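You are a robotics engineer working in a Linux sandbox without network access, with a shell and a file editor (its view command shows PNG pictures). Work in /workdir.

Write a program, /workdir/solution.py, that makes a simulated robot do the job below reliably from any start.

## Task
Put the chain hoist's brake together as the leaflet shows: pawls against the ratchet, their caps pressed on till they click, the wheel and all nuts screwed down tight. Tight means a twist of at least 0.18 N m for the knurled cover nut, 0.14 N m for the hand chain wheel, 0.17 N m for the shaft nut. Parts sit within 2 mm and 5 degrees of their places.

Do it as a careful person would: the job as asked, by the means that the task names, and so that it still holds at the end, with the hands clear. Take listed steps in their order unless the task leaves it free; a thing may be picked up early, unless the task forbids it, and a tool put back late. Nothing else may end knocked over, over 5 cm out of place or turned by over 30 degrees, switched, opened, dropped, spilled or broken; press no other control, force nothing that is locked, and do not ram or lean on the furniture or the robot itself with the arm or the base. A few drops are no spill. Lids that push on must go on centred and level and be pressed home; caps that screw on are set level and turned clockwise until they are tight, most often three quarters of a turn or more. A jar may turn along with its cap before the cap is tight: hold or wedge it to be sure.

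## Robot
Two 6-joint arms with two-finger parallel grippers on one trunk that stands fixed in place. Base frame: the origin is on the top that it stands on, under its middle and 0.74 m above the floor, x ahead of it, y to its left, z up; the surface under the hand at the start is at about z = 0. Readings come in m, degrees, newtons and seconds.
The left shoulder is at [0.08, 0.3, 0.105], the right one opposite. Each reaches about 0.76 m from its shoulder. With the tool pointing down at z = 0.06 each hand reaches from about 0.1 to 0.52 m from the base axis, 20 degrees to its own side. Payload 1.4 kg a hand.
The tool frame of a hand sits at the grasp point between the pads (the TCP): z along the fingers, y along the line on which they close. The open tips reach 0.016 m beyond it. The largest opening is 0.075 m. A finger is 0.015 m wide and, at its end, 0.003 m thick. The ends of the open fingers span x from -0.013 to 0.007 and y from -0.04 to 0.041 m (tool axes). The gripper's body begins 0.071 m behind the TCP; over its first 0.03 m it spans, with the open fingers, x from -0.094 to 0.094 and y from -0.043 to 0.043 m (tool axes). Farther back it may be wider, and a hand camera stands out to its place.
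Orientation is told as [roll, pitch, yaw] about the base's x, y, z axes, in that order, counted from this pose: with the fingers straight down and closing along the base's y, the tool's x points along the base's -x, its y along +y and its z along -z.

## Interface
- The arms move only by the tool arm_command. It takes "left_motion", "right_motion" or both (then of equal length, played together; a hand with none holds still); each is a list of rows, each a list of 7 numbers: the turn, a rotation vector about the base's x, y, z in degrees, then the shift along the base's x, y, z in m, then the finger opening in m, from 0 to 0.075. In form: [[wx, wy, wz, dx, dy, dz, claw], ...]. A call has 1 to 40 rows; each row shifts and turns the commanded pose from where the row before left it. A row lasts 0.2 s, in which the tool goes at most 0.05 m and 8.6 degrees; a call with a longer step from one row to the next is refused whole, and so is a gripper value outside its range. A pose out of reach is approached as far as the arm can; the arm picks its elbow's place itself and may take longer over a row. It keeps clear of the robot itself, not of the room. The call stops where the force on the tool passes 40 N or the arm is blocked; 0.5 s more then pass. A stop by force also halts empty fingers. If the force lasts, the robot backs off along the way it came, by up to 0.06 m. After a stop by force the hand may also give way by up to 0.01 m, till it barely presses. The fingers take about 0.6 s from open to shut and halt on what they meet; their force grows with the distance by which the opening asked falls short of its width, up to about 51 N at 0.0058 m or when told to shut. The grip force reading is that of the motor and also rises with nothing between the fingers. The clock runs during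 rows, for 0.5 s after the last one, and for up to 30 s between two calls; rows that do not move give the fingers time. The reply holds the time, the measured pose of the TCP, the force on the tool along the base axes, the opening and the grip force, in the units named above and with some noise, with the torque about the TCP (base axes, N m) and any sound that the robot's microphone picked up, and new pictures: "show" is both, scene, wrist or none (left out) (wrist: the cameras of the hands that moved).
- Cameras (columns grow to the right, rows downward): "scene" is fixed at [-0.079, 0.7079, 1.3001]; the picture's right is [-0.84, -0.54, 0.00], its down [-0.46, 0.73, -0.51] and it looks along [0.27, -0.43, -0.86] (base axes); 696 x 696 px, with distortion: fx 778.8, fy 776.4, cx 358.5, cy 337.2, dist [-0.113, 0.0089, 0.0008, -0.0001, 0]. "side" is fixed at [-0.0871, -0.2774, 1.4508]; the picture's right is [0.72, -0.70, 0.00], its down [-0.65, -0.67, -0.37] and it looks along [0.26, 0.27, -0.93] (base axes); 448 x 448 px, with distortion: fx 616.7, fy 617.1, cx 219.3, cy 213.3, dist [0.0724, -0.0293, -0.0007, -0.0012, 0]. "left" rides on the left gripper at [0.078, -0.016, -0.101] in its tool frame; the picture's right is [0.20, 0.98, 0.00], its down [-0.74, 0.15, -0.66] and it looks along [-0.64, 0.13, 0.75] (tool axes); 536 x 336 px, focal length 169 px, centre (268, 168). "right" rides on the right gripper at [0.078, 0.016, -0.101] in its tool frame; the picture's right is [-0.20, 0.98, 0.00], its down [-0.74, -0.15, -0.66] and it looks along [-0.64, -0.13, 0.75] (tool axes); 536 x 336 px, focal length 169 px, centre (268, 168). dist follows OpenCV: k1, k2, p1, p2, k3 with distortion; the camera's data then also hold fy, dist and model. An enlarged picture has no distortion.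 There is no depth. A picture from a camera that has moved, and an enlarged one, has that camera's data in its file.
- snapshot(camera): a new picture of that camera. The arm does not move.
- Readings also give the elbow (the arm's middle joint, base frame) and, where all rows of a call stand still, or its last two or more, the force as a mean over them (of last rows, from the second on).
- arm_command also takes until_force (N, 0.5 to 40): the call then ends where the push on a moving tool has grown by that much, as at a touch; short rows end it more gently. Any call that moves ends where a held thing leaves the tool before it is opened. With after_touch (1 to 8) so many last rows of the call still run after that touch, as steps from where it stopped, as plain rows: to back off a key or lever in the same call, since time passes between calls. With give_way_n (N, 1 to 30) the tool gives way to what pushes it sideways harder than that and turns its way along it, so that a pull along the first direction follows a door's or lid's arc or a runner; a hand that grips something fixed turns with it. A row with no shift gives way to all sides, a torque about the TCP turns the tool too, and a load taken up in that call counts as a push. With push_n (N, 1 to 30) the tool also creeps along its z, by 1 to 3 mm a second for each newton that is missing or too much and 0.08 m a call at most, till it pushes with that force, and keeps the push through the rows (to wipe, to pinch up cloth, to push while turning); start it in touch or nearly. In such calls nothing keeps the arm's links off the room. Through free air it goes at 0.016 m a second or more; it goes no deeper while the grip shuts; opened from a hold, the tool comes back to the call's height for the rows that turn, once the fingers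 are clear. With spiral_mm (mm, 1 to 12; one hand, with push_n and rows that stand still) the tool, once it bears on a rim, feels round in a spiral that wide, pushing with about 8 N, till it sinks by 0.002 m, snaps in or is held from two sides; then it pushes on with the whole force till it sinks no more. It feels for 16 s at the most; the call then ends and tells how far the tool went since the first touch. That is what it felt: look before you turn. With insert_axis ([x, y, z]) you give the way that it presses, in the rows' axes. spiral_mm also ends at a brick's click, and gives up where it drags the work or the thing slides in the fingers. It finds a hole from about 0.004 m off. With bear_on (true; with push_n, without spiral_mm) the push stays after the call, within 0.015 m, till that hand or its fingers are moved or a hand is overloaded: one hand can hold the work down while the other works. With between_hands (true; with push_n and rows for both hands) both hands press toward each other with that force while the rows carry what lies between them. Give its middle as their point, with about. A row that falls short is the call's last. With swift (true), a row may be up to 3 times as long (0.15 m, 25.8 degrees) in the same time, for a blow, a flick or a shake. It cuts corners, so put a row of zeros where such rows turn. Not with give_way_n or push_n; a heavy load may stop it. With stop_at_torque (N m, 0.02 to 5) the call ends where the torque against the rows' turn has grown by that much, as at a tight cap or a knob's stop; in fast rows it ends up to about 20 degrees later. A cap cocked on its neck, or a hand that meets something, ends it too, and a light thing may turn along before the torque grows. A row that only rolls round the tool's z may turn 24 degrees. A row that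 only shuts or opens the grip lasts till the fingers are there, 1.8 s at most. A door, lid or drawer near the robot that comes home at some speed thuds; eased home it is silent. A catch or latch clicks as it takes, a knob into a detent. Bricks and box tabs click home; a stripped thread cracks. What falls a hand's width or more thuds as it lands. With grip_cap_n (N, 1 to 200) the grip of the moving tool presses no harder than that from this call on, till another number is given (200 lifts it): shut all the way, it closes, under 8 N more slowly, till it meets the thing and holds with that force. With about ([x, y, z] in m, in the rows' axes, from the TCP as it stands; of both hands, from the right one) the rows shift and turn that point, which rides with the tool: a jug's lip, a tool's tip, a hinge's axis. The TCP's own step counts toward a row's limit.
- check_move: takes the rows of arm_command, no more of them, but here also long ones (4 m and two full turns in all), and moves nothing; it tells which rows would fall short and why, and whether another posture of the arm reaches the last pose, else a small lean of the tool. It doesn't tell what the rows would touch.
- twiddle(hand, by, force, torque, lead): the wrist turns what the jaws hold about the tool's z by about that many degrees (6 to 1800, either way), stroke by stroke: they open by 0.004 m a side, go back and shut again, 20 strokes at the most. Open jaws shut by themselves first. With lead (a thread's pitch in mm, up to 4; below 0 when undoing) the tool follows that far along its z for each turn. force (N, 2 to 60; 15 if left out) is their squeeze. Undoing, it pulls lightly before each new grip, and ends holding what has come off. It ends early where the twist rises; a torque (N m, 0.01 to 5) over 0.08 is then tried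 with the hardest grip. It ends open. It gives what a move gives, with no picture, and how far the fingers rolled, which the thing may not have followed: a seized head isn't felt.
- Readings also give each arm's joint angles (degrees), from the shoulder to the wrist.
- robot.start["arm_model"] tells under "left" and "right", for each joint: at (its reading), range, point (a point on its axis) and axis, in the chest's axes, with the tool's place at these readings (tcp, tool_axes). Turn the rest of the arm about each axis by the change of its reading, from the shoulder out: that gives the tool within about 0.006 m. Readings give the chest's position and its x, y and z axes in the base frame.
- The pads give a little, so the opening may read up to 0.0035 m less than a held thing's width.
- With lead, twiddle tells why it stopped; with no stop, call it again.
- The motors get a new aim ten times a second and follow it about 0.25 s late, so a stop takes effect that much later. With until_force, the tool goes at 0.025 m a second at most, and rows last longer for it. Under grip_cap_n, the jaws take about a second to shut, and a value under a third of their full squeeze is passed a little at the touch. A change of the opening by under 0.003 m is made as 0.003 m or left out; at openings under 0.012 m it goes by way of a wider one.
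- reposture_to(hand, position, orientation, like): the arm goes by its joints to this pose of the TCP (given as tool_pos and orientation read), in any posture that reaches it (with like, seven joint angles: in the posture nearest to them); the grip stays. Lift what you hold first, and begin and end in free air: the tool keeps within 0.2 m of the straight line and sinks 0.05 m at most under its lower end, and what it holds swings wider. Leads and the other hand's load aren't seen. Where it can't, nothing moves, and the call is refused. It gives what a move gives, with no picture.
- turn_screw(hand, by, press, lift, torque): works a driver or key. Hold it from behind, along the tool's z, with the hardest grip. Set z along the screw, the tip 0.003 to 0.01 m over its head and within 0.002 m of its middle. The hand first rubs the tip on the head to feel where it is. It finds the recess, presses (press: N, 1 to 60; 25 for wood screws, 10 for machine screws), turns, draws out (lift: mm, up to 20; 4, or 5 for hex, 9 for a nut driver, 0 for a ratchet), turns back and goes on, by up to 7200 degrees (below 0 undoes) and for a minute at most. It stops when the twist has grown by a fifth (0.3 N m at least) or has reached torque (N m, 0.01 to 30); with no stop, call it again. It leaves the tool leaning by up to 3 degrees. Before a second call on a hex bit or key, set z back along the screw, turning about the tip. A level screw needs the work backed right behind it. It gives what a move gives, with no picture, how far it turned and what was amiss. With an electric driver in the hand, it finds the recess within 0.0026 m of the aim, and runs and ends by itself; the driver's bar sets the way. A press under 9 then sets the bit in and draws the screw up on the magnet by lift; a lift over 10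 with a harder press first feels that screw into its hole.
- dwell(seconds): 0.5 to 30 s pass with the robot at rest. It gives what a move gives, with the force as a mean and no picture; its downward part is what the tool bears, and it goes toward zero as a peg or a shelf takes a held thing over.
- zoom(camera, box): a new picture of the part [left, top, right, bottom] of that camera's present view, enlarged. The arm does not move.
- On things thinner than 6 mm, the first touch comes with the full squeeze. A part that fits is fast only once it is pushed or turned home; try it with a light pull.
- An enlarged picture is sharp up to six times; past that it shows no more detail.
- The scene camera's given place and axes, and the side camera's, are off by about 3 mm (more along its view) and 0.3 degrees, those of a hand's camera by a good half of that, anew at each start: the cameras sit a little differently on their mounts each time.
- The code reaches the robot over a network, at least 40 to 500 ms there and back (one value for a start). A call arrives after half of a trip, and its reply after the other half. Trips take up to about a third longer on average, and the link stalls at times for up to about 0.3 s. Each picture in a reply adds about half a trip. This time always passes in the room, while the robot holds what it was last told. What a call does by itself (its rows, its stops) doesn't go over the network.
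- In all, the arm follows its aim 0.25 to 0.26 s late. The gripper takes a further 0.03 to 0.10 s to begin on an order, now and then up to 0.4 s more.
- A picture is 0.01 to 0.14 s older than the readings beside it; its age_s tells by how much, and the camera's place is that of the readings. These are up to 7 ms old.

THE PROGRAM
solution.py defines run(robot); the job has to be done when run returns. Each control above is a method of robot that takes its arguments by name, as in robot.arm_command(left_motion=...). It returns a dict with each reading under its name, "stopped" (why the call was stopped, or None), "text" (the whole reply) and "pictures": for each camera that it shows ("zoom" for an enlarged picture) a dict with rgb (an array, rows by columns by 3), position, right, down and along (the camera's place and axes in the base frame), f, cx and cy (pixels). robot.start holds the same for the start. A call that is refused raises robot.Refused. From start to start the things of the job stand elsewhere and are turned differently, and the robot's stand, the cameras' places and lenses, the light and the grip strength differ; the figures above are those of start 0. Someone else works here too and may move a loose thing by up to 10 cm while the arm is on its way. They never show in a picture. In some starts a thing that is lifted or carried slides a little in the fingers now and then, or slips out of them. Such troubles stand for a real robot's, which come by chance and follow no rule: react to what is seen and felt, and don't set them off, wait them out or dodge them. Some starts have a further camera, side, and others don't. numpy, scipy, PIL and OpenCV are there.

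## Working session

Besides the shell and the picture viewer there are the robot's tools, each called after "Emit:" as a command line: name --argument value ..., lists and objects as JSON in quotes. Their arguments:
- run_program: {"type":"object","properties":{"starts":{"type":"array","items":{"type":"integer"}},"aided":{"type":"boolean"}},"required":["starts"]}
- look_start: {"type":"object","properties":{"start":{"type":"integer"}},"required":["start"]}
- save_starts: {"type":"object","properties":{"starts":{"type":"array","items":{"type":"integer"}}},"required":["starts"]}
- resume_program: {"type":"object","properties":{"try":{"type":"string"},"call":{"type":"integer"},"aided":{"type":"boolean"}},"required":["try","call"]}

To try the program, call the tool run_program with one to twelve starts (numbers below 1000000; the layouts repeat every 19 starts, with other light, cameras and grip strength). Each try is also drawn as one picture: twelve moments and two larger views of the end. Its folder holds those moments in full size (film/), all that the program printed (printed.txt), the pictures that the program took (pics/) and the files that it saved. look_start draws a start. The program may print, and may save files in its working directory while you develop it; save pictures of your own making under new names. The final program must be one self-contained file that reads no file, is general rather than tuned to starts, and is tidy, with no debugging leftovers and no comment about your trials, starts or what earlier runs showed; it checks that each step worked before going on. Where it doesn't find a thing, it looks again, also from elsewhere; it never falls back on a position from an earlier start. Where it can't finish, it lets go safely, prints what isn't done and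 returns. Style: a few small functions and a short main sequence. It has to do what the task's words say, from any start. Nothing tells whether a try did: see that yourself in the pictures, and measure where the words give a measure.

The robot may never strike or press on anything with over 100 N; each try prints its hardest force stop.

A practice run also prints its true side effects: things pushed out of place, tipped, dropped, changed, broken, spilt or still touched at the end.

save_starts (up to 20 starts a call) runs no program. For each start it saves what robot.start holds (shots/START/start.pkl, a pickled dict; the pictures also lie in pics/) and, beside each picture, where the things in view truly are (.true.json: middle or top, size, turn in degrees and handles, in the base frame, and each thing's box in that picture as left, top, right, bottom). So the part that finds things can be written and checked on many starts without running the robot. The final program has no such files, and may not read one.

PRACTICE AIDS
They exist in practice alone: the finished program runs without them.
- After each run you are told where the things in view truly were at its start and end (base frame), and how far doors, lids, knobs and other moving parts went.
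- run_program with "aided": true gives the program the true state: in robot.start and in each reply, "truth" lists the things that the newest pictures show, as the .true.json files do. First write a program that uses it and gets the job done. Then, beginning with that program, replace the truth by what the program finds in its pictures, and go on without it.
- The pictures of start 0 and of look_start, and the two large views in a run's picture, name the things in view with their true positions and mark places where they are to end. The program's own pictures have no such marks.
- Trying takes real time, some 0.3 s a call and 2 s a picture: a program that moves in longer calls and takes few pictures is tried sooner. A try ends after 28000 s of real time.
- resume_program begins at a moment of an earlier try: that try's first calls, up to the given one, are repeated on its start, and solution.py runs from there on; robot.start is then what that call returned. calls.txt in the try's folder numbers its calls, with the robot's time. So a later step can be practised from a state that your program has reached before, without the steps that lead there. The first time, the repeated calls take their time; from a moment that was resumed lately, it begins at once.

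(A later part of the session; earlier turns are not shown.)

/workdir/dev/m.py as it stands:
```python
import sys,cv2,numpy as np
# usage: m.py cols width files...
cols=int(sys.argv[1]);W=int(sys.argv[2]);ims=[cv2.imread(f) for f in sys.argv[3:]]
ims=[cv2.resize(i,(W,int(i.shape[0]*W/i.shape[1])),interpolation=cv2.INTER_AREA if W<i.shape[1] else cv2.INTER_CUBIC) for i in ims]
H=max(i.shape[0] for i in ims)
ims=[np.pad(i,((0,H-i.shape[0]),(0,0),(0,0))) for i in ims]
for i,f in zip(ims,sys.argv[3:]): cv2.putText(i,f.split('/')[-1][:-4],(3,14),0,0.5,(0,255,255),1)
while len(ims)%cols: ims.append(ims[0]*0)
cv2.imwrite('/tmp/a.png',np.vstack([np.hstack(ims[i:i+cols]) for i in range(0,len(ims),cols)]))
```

```bash
cd /workdir/runs && f(){ awk -v a=$2 -v b=$3 '$1!="#"{n=$1} n>=a&&n<=b' 031_start$1/moves.txt | grep -v "exact\|^# creep\|^# found" | sed -E 's/ M \[[^]]*\]//; s/, /,/g; s/ +/ /g' | cut -d' ' -f1,3- | cut -c1-$4; }; f 5 601 612 330; echo; f 14 257 275 200; cd ..; python3 dev/m.py 3 450 runs/031_start5/tr/*TROUBLE_w.jpg 2>&1 | head -1;  python3 dev/m.py 3 450 $(ls runs/031_start5/tr/060*TROUBLE_w.jpg) runs/031_start14/tr/0262_sight.jpg $(ls runs/031_start10/tr/*TROUBLE_s.jpg | head -1)
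```

```text
601 l 3 [0.0,0.0,0.0,0.0,0.0,0.0] 0.0 {'push_n': 8,'insert_axis': [0,0,-1],'spiral_mm': 3.5} -> [350.5,45.4,170.1] F [7.7,-8.1,3.8] w 30.0 55.4 the left tool went since the first touch: [-0.0013,0.0014,-0.0032]
# [-8.53 -0.99 -0.37 1.28 -2.4 14.62] left w 30.0 None
602 l 7 [0.0,0.1,0.1,1.0,1.6,50.8] 0.0 {} -> [332.5,64.1,194.9] F [0.5,2.2,-2.6] w 0.0 36.7 stopped in row 6 (left hand): the held thing left the tool; the commanded pose is now the measured one
# the hand chain wheel came out of the hand hand chain wheel [([0.36,0.05,0.135],-64.0,0,[0.116,0.155])]
606 l 1 [0.0,-0.1,-0.2,-0.2,-1.0,0.1] 0.0 {} -> [332.1,63.6,194.7] F [0.2,0.8,-0.6] w 0.0 36.3 
607 l 1 [0.0,0.0,0.0,0.0,0.0,0.0] 36.0 {} -> [332.2,63.8,194.7] F [0.9,0.3,0.1] w 35.9 0.0 
608 l 3 [-0.0,0.1,-0.0,-0.0,0.7,39.7] 36.0 {} -> [332.7,63.8,234.9] F [-2.5,4.5,-3.7] w 35.9 0.0 

257 l 3 [0.0,0.0,0.0,0.0,0.0,0.0] 0.0 {'push_n': 8,'insert_axis': [0,0,-1],'spiral_mm': 3.5} -> [355.7,-157.3,130.2] F [-1.7,-0.3,11.9] w 49.4 58.7 the left tool went since the first touch: [0.0012,-0
# [ 5.17 3.66 -0.76 -2.49 0.94 0.57] left w 49.4 None
258 l 1 [0.1,-0.0,-0.1,-1.0,-0.7,2.4] 0.0 {} -> [355.6,-157.5,130.7] F [-2.5,3.0,4.5] w 49.4 58.1 
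259 l 1 [0.0,0.0,0.0,0.0,0.0,0.0] 58.0 {} -> [355.6,-156.2,129.2] F [-2.1,1.4,5.8] w 58.2 0.0 
260 l 3 [0.8,-0.5,-0.6,0.8,2.3,39.7] 58.0 {} -> [351.1,-139.8,152.6] F [-3.5,3.3,-1.6] w 58.2 0.0 
# left 0.54 [ 0.06 -0.05 -0.13 -0.61 -0.16 -0.32] [ 369.71 -153.89 119.68]
# left 0.72 [-2.68 -3.89 -0.1 -0.74 0.35 2.8 ] [ 370.88 -154.31 102.8 ]
# 0.72 [-2.7 -3.87 -0.91 -0.73 0.36 2.8 ]
# the friction disc does not sit right friction disc [([0.362,-0.153,0.104],166.0,4,[0.099,0.108]),([0.36,-0.151,0.093],-140.0,0,[0.091,0.094])]
266 l 1 [4.8,1.6,0.1,-5.8,15.0,-16.6] 58.0 {} -> [349.6,-132.6,144.0] F [0.6,-1.8,4.4] w 58.2 0.2 
267 l 1 [0.0,0.0,0.0,0.0,0.0,0.0] 58.2 {} -> [349.8,-132.0,143.2] F [1.0,-1.9,3.2] w 58.2 0.0 
268 l 3 [3.1,0.1,0.3,0.5,9.2,30.7] 58.2 {} -> [346.7,-113.9,168.7] F [-4.5,6.4,-2.9] w 58.2 0.1 
```

View /tmp/a.png

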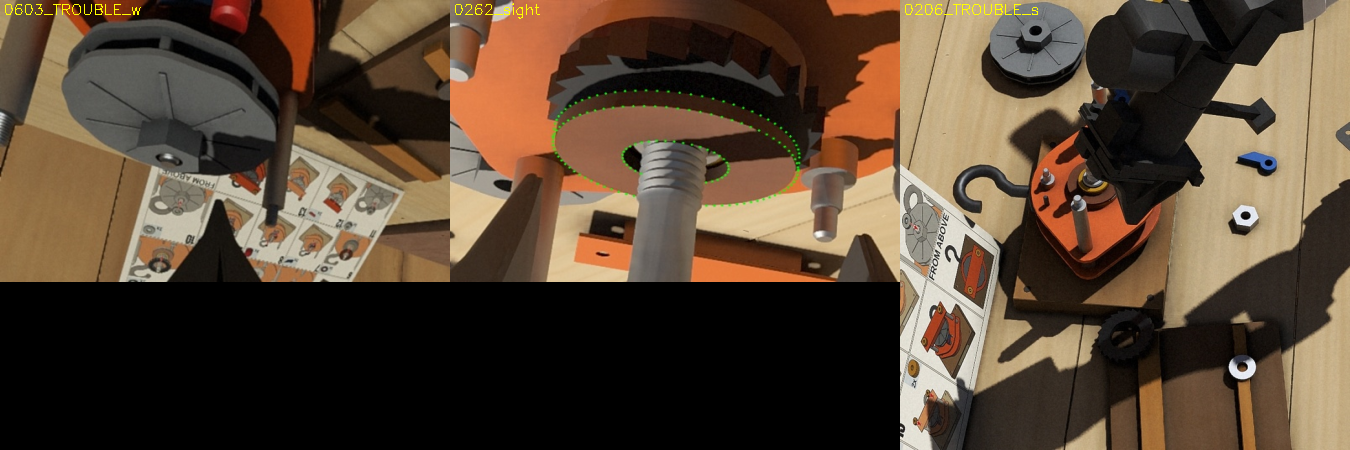

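```bash
cd /workdir; wc -l src/*.py dev/*.py; cat src/a_geom.py src/b_models.py
```

```text
   123 src/a_geom.py
   219 src/b_models.py
   182 src/c_vision.py
   209 src/d_arm.py
   202 src/e_plan.py
   102 src/e_seek.py
   131 src/f_bench.py
    73 src/g_survey.py
   252 src/h_skills.py
   130 src/i_main.py
    34 dev/ba.py
    41 dev/ba2.py
     2 dev/build.py
    72 dev/cal.py
  1623 dev/core.py
   116 dev/dbg.py
     4 dev/driver.py
    18 dev/driver_aided.py
    84 dev/exp.py
    26 dev/h19.py
    57 dev/kin.py
    24 dev/kin0.py
     9 dev/m.py
    41 dev/sv.py
    14 dev/t1.py
    68 dev/t10.py
    18 dev/t11.py
    23 dev/t12.py
     9 dev/t13.py
     9 dev/t14.py
    17 dev/t15.py
    17 dev/t16.py
    12 dev/t17.py
     7 dev/t18.py
     8 dev/t19.py
    20 dev/t2.py
    14 dev/t20.py
    19 dev/t21.py
    12 dev/t22.py
     7 dev/t23.py
    21 dev/t24.py
    24 dev/t25.py
    19 dev/t26.py
    22 dev/t27.py
    22 dev/t3.py
    24 dev/t4.py
    18 dev/t5.py
    30 dev/t6.py
    10 dev/t7.py
    26 dev/t8.py
    53 dev/t9.py
    44 dev/util.py
   172 dev/vis.py
  4533 total
"""Assembles the brake of a chain hoist. Lengths are in mm, angles in degrees, poses are 4x4 matrices.

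Every part is known by a small solid model whose edges are fitted to the pictures. The fixed hoist serves as
the gauge against which each arm's readings are corrected.
"""
import itertools
from dataclasses import dataclass, field

import cv2
import numpy as np
from scipy.spatial import ConvexHull
from scipy.spatial.transform import Rotation

inv = np.linalg.inv
norm = np.linalg.norm
random = np.random.default_rng(0)


class Trouble(Exception):
    """A step that did not work."""


# ---------------------------------------------------------------- poses

def shift(x=0.0, y=0.0, z=0.0):
    pose = np.tile(np.eye(4), np.broadcast(x, y, z).shape + (1, 1))
    pose[..., 0, 3], pose[..., 1, 3], pose[..., 2, 3] = x, y, z
    return pose


def turn(axis, angle):
    i, j = {"x": (1, 2), "y": (2, 0), "z": (0, 1)}[axis]
    pose = np.tile(np.eye(4), np.shape(angle) + (1, 1))
    pose[..., i, i] = pose[..., j, j] = np.cos(np.radians(angle))
    pose[..., j, i] = np.sin(np.radians(angle))
    pose[..., i, j] = -pose[..., j, i]
    return pose


def twist(step):
    """The pose for a rotation vector followed by a shift."""
    step = np.asarray(step, float)
    pose = shift(*step.T[3:])
    pose[..., :3, :3] = Rotation.from_rotvec(step[..., :3], degrees=True).as_matrix()
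    return pose


def untwist(pose):
    return np.concatenate([Rotation.from_matrix(pose[..., :3, :3]).as_rotvec(degrees=True), pose[..., :3, 3]], -1)


def apply(pose, points):
    if pose.ndim == 2:
        return points @ pose[:3, :3].T + pose[:3, 3]
    return points @ pose[..., :3, :3].swapaxes(-1, -2) + pose[..., None, :3, 3]


def difference(start, end):
    """The turn and the shift from one pose to another, in the base's axes."""
    return np.concatenate([untwist(end @ inv(start))[..., :3], end[..., :3, 3] - start[..., :3, 3]], -1)


def moved(pose, step):
    return shift(*(pose[:3, 3] + step[3:])) @ twist([*step[:3], 0, 0, 0]) @ shift(*-pose[:3, 3]) @ pose


def yaw_of(pose):
    return np.degrees(np.arctan2(pose[1, 0], pose[0, 0]))


def lean_of(pose):
    return np.degrees(np.arccos(np.clip(pose[2, 2], -1, 1)))


def levelled(pose):
    return shift(*pose[:3, 3]) @ turn("z", yaw_of(pose))


def wrapped(angle, period=360):
    return (angle + period / 2) % period - period / 2


# ---------------------------------------------------------------- kinematics

DOWN = np.diag([-1.0, 1, -1, 1])
LOWEST = np.array([-140, -88, 2, -88, -88, -118])
HIGHEST = np.array([140, 118, 175, 88, 88, 118])
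UPPER_ARM, FOREARM, WRIST, HAND = 264, (245, 60), 74, (-44, 0, -166.3)


def chain(joints):
    """Frames of shoulder, elbow, wrist, hand and tool, counted from the arm's foot."""
    swing, lift, bend, pitch, lean, roll = np.moveaxis(joints, -1, 0)
    shoulder = shift(z=105) @ turn("z", swing) @ shift(20) @ turn("y", lift)
    elbow = shoulder @ shift(z=UPPER_ARM) @ turn("y", bend - 90)
    wrist = elbow @ shift(FOREARM[0], 0, FOREARM[1]) @ turn("y", pitch - 90)
    hand = wrist @ shift(z=-WRIST) @ turn("x", lean) @ turn("z", roll)
    return shoulder, elbow, wrist, hand, hand @ shift(*HAND) @ DOWN


def solve(tool):
    """Joint angles for tool poses counted from the arm's foot, nan where they are too far."""
    hand = tool @ DOWN @ shift(*-np.array(HAND))
    x, y, z = np.moveaxis(hand[..., :3, 3], -1, 0)
    swing = np.arctan2(y, x)
    rest = turn("z", -np.degrees(swing)) @ hand
    tip = np.arctan2(rest[..., 0, 2], rest[..., 2, 2])
    lean = -np.arcsin(rest[..., 1, 2].clip(-1, 1))
    roll = np.arctan2(rest[..., 1, 0], rest[..., 1, 1])
    out, up = np.hypot(x, y) - 20 + WRIST * np.sin(tip), z - 105 + WRIST * np.cos(tip)
    fore = np.hypot(*FOREARM)
    cosine = (out ** 2 + up ** 2 - UPPER_ARM ** 2 - fore ** 2) / (2 * UPPER_ARM * fore)
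    knee = np.arccos(np.where(np.abs(cosine) <= 1, cosine, np.nan))
    lift = np.arctan2(out, up) - np.arctan2(fore * np.sin(knee), UPPER_ARM + fore * np.cos(knee))
    bend = knee + np.arctan2(FOREARM[1], FOREARM[0])
    return np.degrees(np.stack([swing, lift, bend, np.pi + tip - lift - bend, lean, roll], -1))


def leeway(joints):
    """How far the joints are from their limits."""
    return np.nan_to_num(np.minimum(joints - LOWEST, HIGHEST - joints).min(-1), nan=-90)


# ---------------------------------------------------------------- models

def circle(radius, x=0, y=0, corners=40, phase=0):
    angle = np.radians(phase + np.arange(corners) * 360 / corners)
    return np.c_[x + radius * np.cos(angle), y + radius * np.sin(angle)]


def rectangle(half_x, half_y, x=0, y=0):
    return np.array([(half_x, -half_y), (half_x, half_y), (-half_x, half_y), (-half_x, -half_y)]) + [x, y]


def hull(*outlines):
    points = np.vstack(outlines)
    return points[ConvexHull(points).vertices]


class Prism:
    """An upright solid with an anticlockwise outline. A clockwise outline is the rim of a hole."""

    def __init__(self, corners, bottom, top, rims=("bottom", "top"), tint=None):
        self.corners, self.bottom, self.top, self.rims, self.tint = np.array(corners, float), bottom, top, rims, tint
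        sides = np.roll(self.corners, -1, 0) - self.corners
        lengths = norm(sides, axis=1)
        self.along = sides / lengths[:, None]
        self.normals = self.along[:, ::-1] * [1, -1]
        self.opaque = (self.corners * self.normals).sum(1) @ lengths > 0
        self.sharp = (self.along * np.roll(self.along, 1, 0)).sum(1) < 0.7
        counts = np.maximum(1, np.round(lengths / 2)).astype(int)
        self.side = np.repeat(np.arange(len(counts)), counts)
        fractions = np.concatenate([(np.arange(n) + 0.5) / n for n in counts])
        self.rim = self.corners[self.side] + sides[self.side] * fractions[:, None]
        self.levels = np.linspace(bottom, top, 2 * max(1, int((top - bottom) / 1.5)) + 1)[1::2]
        walls = ConvexHull(self.corners[::1 if self.sharp.any() or len(counts) < 20 else 2]).equations
        self.planes = np.vstack([np.insert(walls, 2, 0, 1), [0, 0, 1, -top], [0, 0, -1, bottom]])
        self.middle = self.corners.mean(0)
        radii = norm(self.corners - self.middle, axis=1)
        self.radius, self.round = radii.max(), len(radii) >= 12 and np.ptp(radii) < 4
        spots = self.rim[::len(self.rim) // 12 + 1]
        self.face = np.insert(self.middle + 0.75 * (spots - self.middle), 2, top, 1)

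    def edges(self, eye):
        """Points and directions of the edges that face the eye."""
        front = ((eye[:2] - self.corners) * self.normals).sum(1) > 0
        points, along = [np.zeros((0, 3))], [np.zeros((0, 3))]
        for rim, level, open_to_eye in (("top", self.top, eye[2] > self.top),
                                        ("bottom", self.bottom, eye[2] < self.bottom)):
            if rim in self.rims:
                seen = front[self.side] | open_to_eye
                points.append(np.insert(self.rim[seen], 2, level, 1))
                along.append(np.insert(self.along[self.side][seen], 2, 0, 1))
        if self.opaque and self.top - self.bottom > 1:
            for corner in self.corners[(front != np.roll(front, 1)) | (self.sharp & front)]:
                points.append(np.c_[np.tile(corner, (len(self.levels), 1)), self.levels])
                along.append(np.tile([0.0, 0, 1], (len(self.levels), 1)))
        return np.vstack(points), np.vstack(along)

    def distance(self, points):
        """How far points are from this solid and all that is under it."""
        if self.round:
            beside = norm(points[:, :2] - self.middle, axis=1) - self.radius
        else:
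            beside = (points @ self.planes[:-2, :3].T + self.planes[:-2, 3]).max(1)
        above = points[:, 2] - self.top
        return np.hypot(beside.clip(0), above.clip(0)) + np.maximum(beside, above).clip(None, 0)

    def placed(self, pose):
        """This solid after a shift and a turn about the vertical."""
        corners = apply(pose, np.insert(self.corners, 2, 0, 1))[:, :2]
        return Prism(corners, self.bottom + pose[2, 3], self.top + pose[2, 3], self.rims, self.tint)


class Wire:
    """A line of edges that is always in view."""
    opaque = False

    def __init__(self, corners, counts, tint=None):
        corners, self.tint = np.array(corners, float), tint
        sides = np.diff(corners, axis=0)
        self.points = np.vstack([np.linspace(a, b, 2 * n + 1)[1::2] for a, b, n in zip(corners, corners[1:], counts)])
        self.along = np.repeat(sides / norm(sides, axis=1)[:, None], counts, 0)
        self.face = 0.9 * self.points[::5] + 0.1 * self.points.mean(0)

    def edges(self, eye):
        return self.points, self.along


def finger_outlines(width):
    corners = [(6.3, 18.5, -40), (5.7, 7.57, -12.3), (5.7, 2.8, 14.55), (5.7, -0.1, 14.55), (-6.2, -0.1, 14.25),
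               (-31.1, 0.4, -15)]
    return [Wire([(x, s * (width / 2 + y), z) for x, y, z in corners], [14, 20, 8, 8, 20]) for s in (1, -1)]


def rod(radius, bottom, top, x=0, y=0, **options):
    return Prism(circle(radius, x, y), bottom, top, **options)


def bore(radius, top, x=0, y=0):
    return Prism(circle(radius, x, y)[::-1], top - 1, top, rims=["top"])


def ring(radius, height, hole, tint):
    return [rod(radius, 0, height, tint=tint), bore(hole, height)]


# Tints are the logarithms of red over green and of blue over green, less those of the table.
STEEL, PAPER, BLUE, RED = (-.14, .27), (-.1, .2), (-.4, .62), (.95, .15)
ORANGE, BRASS, BROWN = (.6, -.4), (.2, -.65), (.36, 0)
PLATE = 85
STUD, POST = 47, 70


def hoist_model():
    model = [Prism(hull(circle(64, corners=48), circle(16, 0, POST, 24), circle(16, 0, -POST, 24)), -5, 0, tint=ORANGE),
             rod(7, 0, 30, rims=["bottom"]), rod(6.5, 30, 59, rims=["top"]), rod(5, 59, 71.5)]
    for s in (1, -1):
        model += [rod(7, 0, 76, y=s * POST), rod(4, 76, 86.6, y=s * POST), rod(2.5, 0, 13.3, s * 44.56, s * 24.97),
                  rod(7, 0, 8, s * STUD), rod(4, 8, 16.7, s * STUD), rod(3, 16.7, 23, s * STUD)]
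    return [solid.placed(shift(z=PLATE)) for solid in model]


def pawl_model():
    angle = np.radians(np.linspace(55.5, 317, 30))
    return [Prism([*8.8 * np.c_[np.cos(angle), np.sin(angle)], (20.4, 6.9), (23, 25.4)], 0, 8, tint=BLUE), bore(4.3, 8)]


def ratchet_model():
    teeth = np.stack([circle(29.4, corners=24), circle(26.5, corners=24, phase=0.5)], 1).reshape(-1, 2)
    return [Prism(teeth, 0, 6, tint=STEEL), bore(16, 6)]


def hexagon(flats, bottom, top):
    return Prism(circle(flats / np.sqrt(3), corners=6, phase=30), bottom, top, tint=STEEL)


@dataclass(eq=False)
class Kind:
    """What a part looks like and how it is held: by faces so far apart, about a level, with the tips so high."""
    name: str
    model: list
    width: float
    level: float
    tips: float
    yaws: np.ndarray = field(default_factory=lambda: np.arange(0, 360, 10))
    period: float = 0

    @property
    def height(self):
        return max(solid.top for solid in self.model)

    @property
    def radius(self):
        return max(norm(solid.corners, axis=1).max() for solid in self.model)

    @property
    def round(self):
        return len(self.yaws) > 6

    @property
    def room(self):
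        return [solid for solid in self.model if solid.opaque]

    @property
    def turns(self):
        return np.arange(0, self.period or 1, 12 if self.radius > 60 else 90)


@dataclass(eq=False)
class Fixture:
    """What a thing that stays in its place looks like, the room that it takes up, and how it may be turned."""
    name: str
    model: list
    room: list
    radius: float
    turns: np.ndarray


FLATS = np.arange(30, 360, 60)
MECHANISM = hoist_model()
HUB = Kind("brake hub", [rod(26, 0, 6, tint=STEEL), rod(11, 6, 16.2), bore(7.2, 17.8)], 22, 12, 7.5)
DISC = Kind("friction disc", ring(26, 3, 11.4, BROWN), 52, 1.5, -1.5)
BUSH = Kind("bronze bush", ring(14.9, 6, 11.25, BRASS), 29.8, 3.5, 0.5)
RATCHET = Kind("ratchet ring", ratchet_model(), 58.5, 3.5, 0.5)
PAWL = Kind("pawl", pawl_model(), 17.6, 5, 1, np.array([43, 30, 17, 223, 210, 197]), 360)
CAP = Kind("pawl cap", [rod(7.45, 0, 10.5, rims=["bottom"], tint=RED), rod(6.2, 11.9, 12, rims=["top"])], 14.9, 7, 2)
WHEEL = Kind("hand chain wheel", [hexagon(30.35, 24.85, 39), bore(7, 39), Prism(circle(54.12, corners=12), 10.4, 13.4),
                                  Prism(circle(54.12, corners=12), 21.85, 24.85, tint=STEEL)], 30, 34, 29, FLATS + 60)
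WASHER = Kind("check washer", ring(13, 4, 5.2, STEEL), 26, 2.2, 0)
SHAFT_NUT = Kind("shaft nut", [hexagon(24, 0, 11), bore(5.25, 11)], 24, 6.5, 1.5, FLATS)
GUARD = Kind("wheel guard", [Prism(rectangle(87.8, 26.85), 14.3, 17, tint=ORANGE), bore(4.8, 17, POST),
                             bore(4.8, 17, -POST), Prism(rectangle(60, 26.85), 0, 14.3, ["bottom"])],
             54, 11, 4, np.array([0, 180]), 180)
COVER_NUT = Kind("knurled cover nut", [rod(13.5, 3, 13, tint=BRASS), rod(8.9, 0, 3, rims=["bottom"]), bore(4.25, 13)],
                 27, 8.5, 3)
ON_REST = [(HUB, shift(-85, -45, 21)), (BUSH, shift(-5, -45, 21)), (WASHER, shift(70, -45, 21)),
           (DISC, shift(-88, 45, 21)), (DISC, shift(-2, 45, 21)), (RATCHET, shift(87, 45, 21))]
ON_TABLE = [GUARD, WHEEL, PAWL, PAWL, CAP, CAP, COVER_NUT, COVER_NUT, SHAFT_NUT]

STAND = [Prism(rectangle(75, 100), 0, 23), rod(64, 23, 80, rims=[]), rod(28, 59, 68, 119), bore(17, 68, 119)]
RAILS = [Prism(rectangle(125, 85), 0, 12), Prism(rectangle(115, 11, y=45), 12, 21),
         Prism(rectangle(115, 6, y=-45), 12, 21)]
HOIST = Fixture("hoist", MECHANISM + STAND, MECHANISM + STAND[:3] + [Prism(rectangle(45, 10, 60), 0, 70)], 130,
                np.arange(-80, 81, 10))
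REST = Fixture("parts rest", RAILS + [solid.placed(pose) for kind, pose in ON_REST for solid in kind.model], RAILS, 150,
               np.arange(0, 360, 8))
LEAFLET = Fixture("leaflet", [Wire([(0, -210, 3), (0, 210, 3), (150, 210, 260), (150, -210, 260), (0, -210, 3)],
                                   [30, 22, 30, 22], PAPER)],
                  [Prism(rectangle(100 - 12.5 * k, 210, 100 + 12.5 * k), 43 * k, 43 * k + 43) for k in range(6)], 260,
                  np.arange(-72, 73, 6))


@dataclass(eq=False)
class Part:
    """A part or a fixture, and where it was last seen."""
    kind: Kind
    pose: np.ndarray
    fitted: bool = False

    def solids(self):
        return [solid.placed(self.pose) for solid in self.kind.room]
```

```bash
cd /workdir; cat src/c_vision.py src/d_arm.py
```

```text
# ---------------------------------------------------------------- fitting models to pictures

class View:
    """A picture, the pose of its camera, and the solids that may stand in its way."""

    def __init__(self, picture, pose=None, screens=()):
        self.lens = np.array([[picture["f"], 0, picture["cx"]],
                              [0, picture.get("fy", picture["f"]), picture["cy"]], [0, 0, 1]])
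        self.rgb = picture["rgb"]
        if "dist" in picture:
            self.rgb = cv2.undistort(self.rgb, self.lens, np.array(picture["dist"]))
        self.pose = camera_pose(picture) if pose is None else pose
        self.screens = list(screens)
        self.image = cv2.GaussianBlur(self.rgb.astype(np.float32), (0, 0), 0.7)
        self.size = np.array(self.rgb.shape[1::-1])
        self.fields = {}

    def pixels(self, points):
        seen = apply(inv(self.pose), points)
        return seen[..., :2] / seen[..., 2:].clip(1) * self.lens.diagonal()[:2] + self.lens[:2, 2] - 0.5

    def shows(self, pixels):
        return ((pixels > 2) & (pixels < self.size - 3)).all(-1)

    def scale(self, pose):
        """Pixels per mm at a pose."""
        return self.lens[0, 0] / max((inv(self.pose) @ pose)[2, 3], 30)

    def edge_field(self, blur):
        """Edge strength times the doubled direction of the gradient."""
        blur = round(max(blur, 0.5), 1)
        if blur not in self.fields:
            image = np.log(self.image + 25)
            gx, gy = (cv2.Sobel(image, cv2.CV_32F, i, 1 - i, scale=1 / 8) for i in (1, 0))
            xx, yy, xy = (gx * gx).sum(2), (gy * gy).sum(2), (gx * gy).sum(2)
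            doubled = np.dstack([xx - yy, 2 * xy]) / (xx + yy + 0.05 ** 2)[..., None]
            self.fields[blur] = cv2.GaussianBlur(doubled, (0, 0), blur)
        return self.fields[blur]


def camera_pose(picture):
    pose = shift(*1000 * np.array(picture["position"]))
    axes = np.column_stack([picture["right"], picture["down"], picture["along"]])
    pose[:3, :3] = Rotation.from_matrix(axes).as_matrix()
    return pose


def sample(image, pixels):
    return cv2.remap(image, pixels.astype(np.float32), None, cv2.INTER_LINEAR)


def hidden(points, eye, planes):
    """Which points a convex solid, given by its planes, hides from the eye."""
    near, far = points @ planes[:, :3].T + planes[:, 3], planes[:, :3] @ eye + planes[:, 3]
    crossing = near / np.where(near == far, 1e-9, near - far)
    enter = np.where(near > 0, np.where(far > 0, np.inf, crossing), 0).max(1)
    leave = np.where((near <= 0) & (far > 0), crossing, 1).min(1)
    return enter < leave


def unscreened(points, view):
    seen = np.ones(len(points), bool)
    for planes in view.screens:
        seen &= ~hidden(points, view.pose[:3, 3], planes)
    return seen


def outline(model, pose, view):
    """Points on the edges of a model that the view can see, and their directions, in the model's frame."""
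    eye = apply(inv(pose), view.pose[:3, 3])
    edges = [solid.edges(eye) for solid in model]
    points, along = (np.vstack(column) for column in zip(*edges))
    owner = np.repeat(np.arange(len(model)), [len(e[0]) for e in edges])
    seen = unscreened(apply(pose, points), view)
    for i, solid in enumerate(model):
        if solid.opaque:
            seen &= (owner == i) | ~hidden(points, eye, solid.planes + [0, 0, 0, 0.3])
    return points[seen], along[seen]


def projected(view, poses, points, along):
    """Pixels of edge points, the edges' directions there, and pixels per mm along them."""
    pixels = view.pixels(apply(poses, points))
    direction = (view.pixels(apply(poses, points + 0.1 * along)) - pixels) * 10
    length = norm(direction, axis=-1, keepdims=True) + 1e-9
    return pixels, direction / length, length[..., 0]


def edges_across(view, pixels, direction, reach):
    """Offsets and weights of the strongest picture edges on a line across each model edge."""
    step = max(0.5, reach / 24)
    offsets = np.arange(-int(reach / step) - 2, int(reach / step) + 3) * step
    line = pixels[:, None] + (direction[:, ::-1] * [1, -1])[:, None] * offsets[:, None]
    profile = sum(sample(view.image, line + k * direction[:, None]) for k in (-1.5, 0, 1.5)) / 3
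    slope = np.gradient(profile, offsets, axis=1)
    steep, contrast = norm(slope, axis=2), norm(slope / (profile + 25), axis=2)[:, 1:-1]
    left, middle, right = steep[:, :-2], steep[:, 1:-1], steep[:, 2:]
    at = offsets[1:-1] + step * np.clip(0.5 * (left - right) / np.minimum(left - 2 * middle + right, -1e-9), -.5, .5)
    weight = ((middle >= left) & (middle > right)) * contrast ** 2 / (contrast ** 2 + 0.04 ** 2)
    weight *= np.sqrt(contrast / contrast.max(1, keepdims=True).clip(1e-6))
    best = np.argsort(-weight, 1)[:, :4]
    return np.take_along_axis(at, best, 1), np.take_along_axis(weight, best, 1)


def edge_equations(model, pose, view, tolerance):
    points, along = outline(model, pose, view)
    pixels, direction, length = projected(view, pose, points, along)
    inside = view.shows(pixels)
    if inside.sum() < 5:
        return None
    points, pixels, direction = points[inside], pixels[inside], direction[inside]
    to_camera = inv(view.pose) @ pose
    seen = apply(to_camera, points)
    zoom = view.lens[0, 0] / seen[:, 2]
    spread = max(0.6, tolerance * np.median(zoom))
    at, weight = edges_across(view, pixels, direction, 3 * spread + 1)
    normal = direction[:, ::-1] * [1, -1]
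    pull = np.c_[normal, -(normal * seen[:, :2]).sum(1) / seen[:, 2]] * zoom[:, None] @ to_camera[:3, :3] / spread
    return np.c_[np.radians(np.cross(points, pull)), pull], at / spread, weight, np.minimum(1, length[inside] / zoom)


@dataclass
class Fit:
    pose: np.ndarray
    score: float = 0.0
    certainty: np.ndarray = None


def fit(model, views, guess, spread, tolerances=(1.5, 1, 0.6, 0.4, 0.25), start=None):
    """Pulls a model's edges onto the pictures' edges. The spread is that of the guess, in the model's frame."""
    found = Fit(guess if start is None else start)
    prior = np.diag(1 / np.square(spread))
    for tolerance in tolerances:
        equations = [e for e in (edge_equations(model, found.pose, v, tolerance) for v in views) if e]
        if not equations:
            return Fit(found.pose)
        slopes, at, weight, length = (np.concatenate(column) for column in zip(*equations))
        back, step = prior @ untwist(inv(guess) @ found.pose), np.zeros(6)
        for _ in range(10):
            match = weight * np.exp(-0.5 * (at - (slopes @ step)[:, None]) ** 2)
            total = match.sum(1)
            trust = length * total / (total + 0.3) / 4
            certainty = slopes.T @ (slopes * trust[:, None])
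            step = np.linalg.solve(prior + certainty, slopes.T @ (trust * (match * at).sum(1) / (total + 1e-9)) - back)
        found = Fit(found.pose @ twist(step), match.max(1) @ length / (length.sum() + 3), certainty)
    return found


def likeness(model, view, poses, blur):
    """A quick score of how well the model's outline lies on edges, for many similar poses."""
    points, along = outline(model, poses[0], view)
    if len(points) < 5:
        return np.zeros(len(poses))
    every = max(1, len(points) // 150)
    pixels, direction, _ = projected(view, poses, points[::every], along[::every])
    edge, (dx, dy) = sample(view.edge_field(blur), pixels), np.moveaxis(direction, -1, 0)
    return -(edge[..., 0] * (dx * dx - dy * dy) + edge[..., 1] * 2 * dx * dy).mean(1)


def search(model, view, guess, spread, pivot=None, count=1500):
    """The few most promising poses around a guess. They are spread about the pivot, or the guess itself."""
    pivot = guess if pivot is None else pivot
    steps = random.normal(size=(count, 6)) * spread
    steps[0] = 0
    blur = np.clip(0.25 * max(spread[3:]) * view.scale(guess), 1.5, 12)
    for narrowing in (0.3, 0.12, 0.05):
        poses = pivot @ twist(steps) @ inv(pivot) @ guess
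        best = np.argsort(-likeness(model, view, poses, blur))[:30]
        steps = np.repeat(steps[best], count // 30, 0)
        steps += random.normal(size=steps.shape) * spread * narrowing
        blur = max(1.2, 0.55 * blur)
    return poses[best[:12:3]]


def best_fit(model, views, guess, spread, pivot=None, count=1500):
    """Searches in the last view, and fits to all."""
    spread = np.asarray(spread, float)
    loose = spread if pivot is None else [5, 5, 5, 30, 30, 30]
    starts = [guess, *search(model, views[-1], guess, spread, pivot, count)]
    return max((fit(model, views, guess, loose, start=start) for start in starts), key=lambda f: f.score)


# ---------------------------------------------------------------- one arm

OPEN = 75
STIFFNESS = 3
BACKLASH = np.array([.16, .07, .07, .06, .08, .04])
TIP = np.array([7, 0, 16])
FINGER = np.array([(6, 15, 3), (-6, 15, 3), (6, -12, 7.6), (-29, -12, 5),
                   (7, -62, 27), (-72, -62, 20), (7, -82, 27), (-72, -82, 20)])


def hand_solids(width):
    """Corners of the two fingers and of their rail, in the tool's frame."""
    fingers = [[(x, s * (width / 2 + y), z) for x, z, thickness in FINGER for y in (0, thickness)] for s in (1, -1)]
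    rail = list(itertools.product((-96, 10), (-46, 46), (-63, -100)))
    return [np.array(corners, float) for corners in (*fingers, rail)]


class Arm:
    """Takes and gives true poses. The errors of joints, foot, camera mount and sag are learnt from pictures."""

    def __init__(self, robot, side):
        self.robot, self.side = robot, side
        self.outward = 1 if side == "left" else -1
        self.foot = shift(60, 300 * self.outward)
        self.errors = np.r_[np.zeros(6), 0, -0.8, 0, 0, 0, -1.5, np.zeros(6), 0.25, 0.3, 0]
        self.doubt = np.diag(np.square([1, .7, .7, 4, 3, 4, .4, .4, .1, 15, 10, 3,
                                        .2, .2, .2, 1.5, 1.5, 1.5, .4, .4, .3]))
        self.motors, self.lag, self.heard = None, np.zeros(6), ""
        self.note(robot.start)
        self.command, self.opening = self.reading, OPEN
        self.picture = robot.start["pictures"][side]
        self.mount = inv(self.reading) @ camera_pose(self.picture)

    @property
    def neighbour(self):
        """The room that the other arm takes up when it is parked."""
        return Prism(rectangle(50, 200, 62, -485 * self.outward), 0, 420)

    @property
    def clicked(self):
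        return "snap" in self.heard or "click" in self.heard

    def note(self, reply):
        rotation = Rotation.from_euler("xyz", reply[self.side + "_orientation"], degrees=True).as_rotvec(degrees=True)
        self.reading = twist([*rotation, *1000 * np.array(reply[self.side + "_tool_pos"])]) @ DOWN
        self.take_up(solve(inv(self.foot) @ self.reading))
        self.width = 1000 * reply[self.side + "_width"]
        self.reply = reply
        self.heard += "".join(line for line in reply["text"].splitlines() if "heard" in line)

    def take_up(self, motors):
        """Keeps track of how the links trail their motors within the backlash."""
        if self.motors is not None:
            self.lag = np.clip(self.lag - (motors - self.motors), -BACKLASH, BACKLASH)
        self.motors = motors

    @staticmethod
    def slack(joints, errors):
        """By how much the joints stand off their readings."""
        upper, fore, hand = np.radians(np.moveaxis(np.cumsum(joints[..., 1:4], -1), -1, 0))
        at_wrist = np.sin(hand)
        at_elbow = np.sin(fore) + 0.3 * at_wrist
        loads = np.stack([at_elbow + 1.2 * np.sin(upper), at_elbow, at_wrist], -1)
        return errors[:6] + np.insert(loads * errors[18:], [0, 3, 3], 0, -1)

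    def frames(self, motors, errors=None):
        errors = self.errors if errors is None else errors
        foot = self.foot @ twist(errors[6:12])
        return [foot @ frame for frame in chain(motors + self.slack(motors, errors))]

    def motors_for(self, tool):
        joints = solve(inv(self.foot @ twist(self.errors[6:12])) @ tool)
        return joints - self.slack(joints - self.slack(joints, self.errors), self.errors)

    @property
    def tool(self):
        return self.frames(self.motors + self.lag)[-1]

    def camera(self, errors=None):
        errors = self.errors if errors is None else errors
        return self.frames(self.motors + self.lag, errors)[-1] @ twist(errors[12:18]) @ self.mount

    def learn(self, view, found, truth, spread):
        """Corrects the errors from the sighting of a thing whose pose is known to within the spread."""
        seen, errors = inv(view.pose) @ found.pose, self.errors
        self.doubt[9:12, 9:12] += 0.3 ** 2 * np.eye(3)
        noise = inv(found.certainty + 1e-4 * np.eye(6)) + np.diag(np.square(spread))
        for _ in range(3):
            trials = errors + np.vstack([np.zeros(len(errors)), 0.01 * np.eye(len(errors))])
            misses = np.array([untwist(inv(self.camera(trial) @ seen) @ truth) for trial in trials])
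            slopes = (misses[1:] - misses[0]).T / 0.01
            gain = self.doubt @ slopes.T @ inv(slopes @ self.doubt @ slopes.T + noise)
            errors = self.errors - gain @ (misses[0] + slopes @ (self.errors - errors))
        self.errors, self.doubt = errors, self.doubt - gain @ slopes @ self.doubt

    def find_fingers(self):
        """Corrects the camera's mount from where it sees the fingertips."""
        view = self.look(apply(self.tool, np.array([0, 0, 3.0])), 38)
        view.screens = []
        found = best_fit(finger_outlines(self.width), [view], self.tool, [.15, .15, .15, 2, 2, 2])
        if found.score > 0.5:
            self.mount = inv(found.pose) @ self.tool @ self.mount
            self.doubt[15:18, 15:18] = 0.3 ** 2 * np.eye(3)
        return found.score > 0.5

    def screens(self):
        return [ConvexHull(apply(self.tool, corners)).equations - [0, 0, 0, 1.5] for corners in hand_solids(self.width)]

    def bulk(self):
        """Rough screens for the whole arm."""
        joints = [frame[:3, 3] for frame in self.frames(self.motors)[:4]] + [apply(self.tool, np.array([-44, 0, -90.0]))]
        cube = np.array(list(itertools.product((-36, 36), repeat=3)))
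        return [ConvexHull(np.vstack([a + cube, b + cube])).equations for a, b in zip(joints, joints[1:])] + self.screens()

    def look(self, point, radius):
        """An enlarged picture of what lies around a point."""
        picture = enlarge(self.robot, self.side, View(self.picture, self.camera()), point, radius)
        return View(picture, self.camera(), self.screens())

    def aim(self):
        """The true pose that the present command stands for."""
        return self.frames(solve(inv(self.foot) @ self.command))[-1]

    def can_reach(self, poses, margin=1):
        return leeway(self.motors_for(poses)) > margin

    def is_allowed(self, pose):
        step = difference(self.command, self.foot @ chain(self.motors_for(pose))[-1]) / 6
        reply = self.robot.check_move(**{self.side + "_motion": [[*step[:3], *step[3:] / 1000, 0.03]] * 6})
        return "no clear posture" not in reply["text"]

    def run(self, path, pace=35, swing=7.5, opening=None, **options):
        """Moves along a path of joint readings, by at most pace mm and swing degrees a row."""
        path = np.vstack([solve(inv(self.foot) @ self.command), path])
        tools = chain(path)[-1]
        steps = difference(tools[:-1], tools[1:])
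        time = np.cumsum([0, *np.maximum(norm(steps[:, :3], axis=1) / swing, norm(steps[:, 3:], axis=1) / pace)])
        ticks = np.linspace(0, time[-1], int(time[-1]) + 2)
        tools = self.foot @ chain(np.column_stack([np.interp(ticks, time, joint) for joint in path.T]))[-1]
        self.command = tools[-1]
        if np.ptp(path, axis=0).max() > 10:
            self.take_up(path[int(0.85 * (len(path) - 1))])
        return self.play(difference(tools[:-1], tools[1:]), opening, **options)

    def play(self, steps, opening=None, **options):
        """Sends rows of turns and shifts, and tells whether they ran to their end."""
        self.opening = self.opening if opening is None else float(np.clip(opening, 0, OPEN))
        rows = [[*step[:3], *step[3:] / 1000, self.opening / 1000] for step in steps]
        for first in range(0, len(rows), 40):
            self.note(self.robot.arm_command(**{self.side + "_motion": rows[first:first + 40]}, **options))
            if self.reply["stopped"]:
                self.command = self.reading
                return False
        return True

    def follow(self, poses, **options):
        motors = self.motors_for(poses)
        if leeway(motors).min() < -1.5:
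            raise Trouble(f"the {self.side} arm cannot reach there")
        return self.run(motors, **options)

    def move(self, pose, **options):
        """Moves the tool along a straight line."""
        start = self.aim()
        step = difference(start, pose)
        return self.follow(np.array([moved(start, step * t) for t in np.linspace(0, 1, 9)[1:]]), **options)

    def highest(self, pose, rise):
        """The pose raised by as much of the rise as the arm can manage."""
        poses = shift(z=np.linspace(0, rise, 21)) @ pose
        return poses[max(0, np.argmin([*self.can_reach(poses), False]) - 1)]

    def jaws(self, opening, **options):
        self.play(np.zeros((1, 6)), opening, **options)

    def bear_down(self, force, seconds=0.6, **options):
        rows = np.zeros((round(seconds / 0.2), 6))
        self.play(rows, push_n=force, insert_axis=[0, 0, -1], **options)
        self.command = shift(z=0 if self.reply["stopped"] else -force / STIFFNESS) @ self.reading

    def trim(self, gain):
        """Makes later moves take up the error that is left against the present aim."""
        self.command = moved(self.command, gain * difference(self.aim(), self.tool))

    def settle(self, pose, within=0.8):
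        """Comes down to a pose in free air, each time by the same way, so that friction and backlash repeat."""
        for run_up in (1, 1.6, 2.2, 2.8):
            motors, above = self.motors_for(np.array([pose, self.highest(pose, 8)]))
            self.run(above + run_up * np.sign(above - motors) * [.5, .5, 0, 0, .7, .7], pace=12)
            self.run(motors, pace=4)
            error = norm(difference(pose, self.tool)[3:])
            self.trim(0.7 if error > 1.5 else 0.5)
            if error < within:
                return
        if error > 6:
            raise Trouble(f"the {self.side} arm does not get to where it is sent")


def enlarge(robot, camera, whole, point, radius, distortion=(0, 0)):
    """Zooms in on a point, given the camera's whole view."""
    at = shift(*point[:3])
    offset = (whole.pixels(at[:3, 3]) - whole.lens[:2, 2]) / whole.lens.diagonal()[:2]
    offset *= 1 + distortion[0] * (offset @ offset) + distortion[1] * (offset @ offset) ** 2
    half = whole.size / 2 * np.clip(2 * radius * whole.scale(at) / whole.size[1], 1 / 6, 1)
    middle = np.clip(offset * whole.lens.diagonal()[:2] + whole.lens[:2, 2], half, whole.size - half)
    box = [int(round(side)) for side in (*middle - half, *middle + half)]
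    return robot.zoom(camera=camera, box=box)["pictures"]["zoom"]
```

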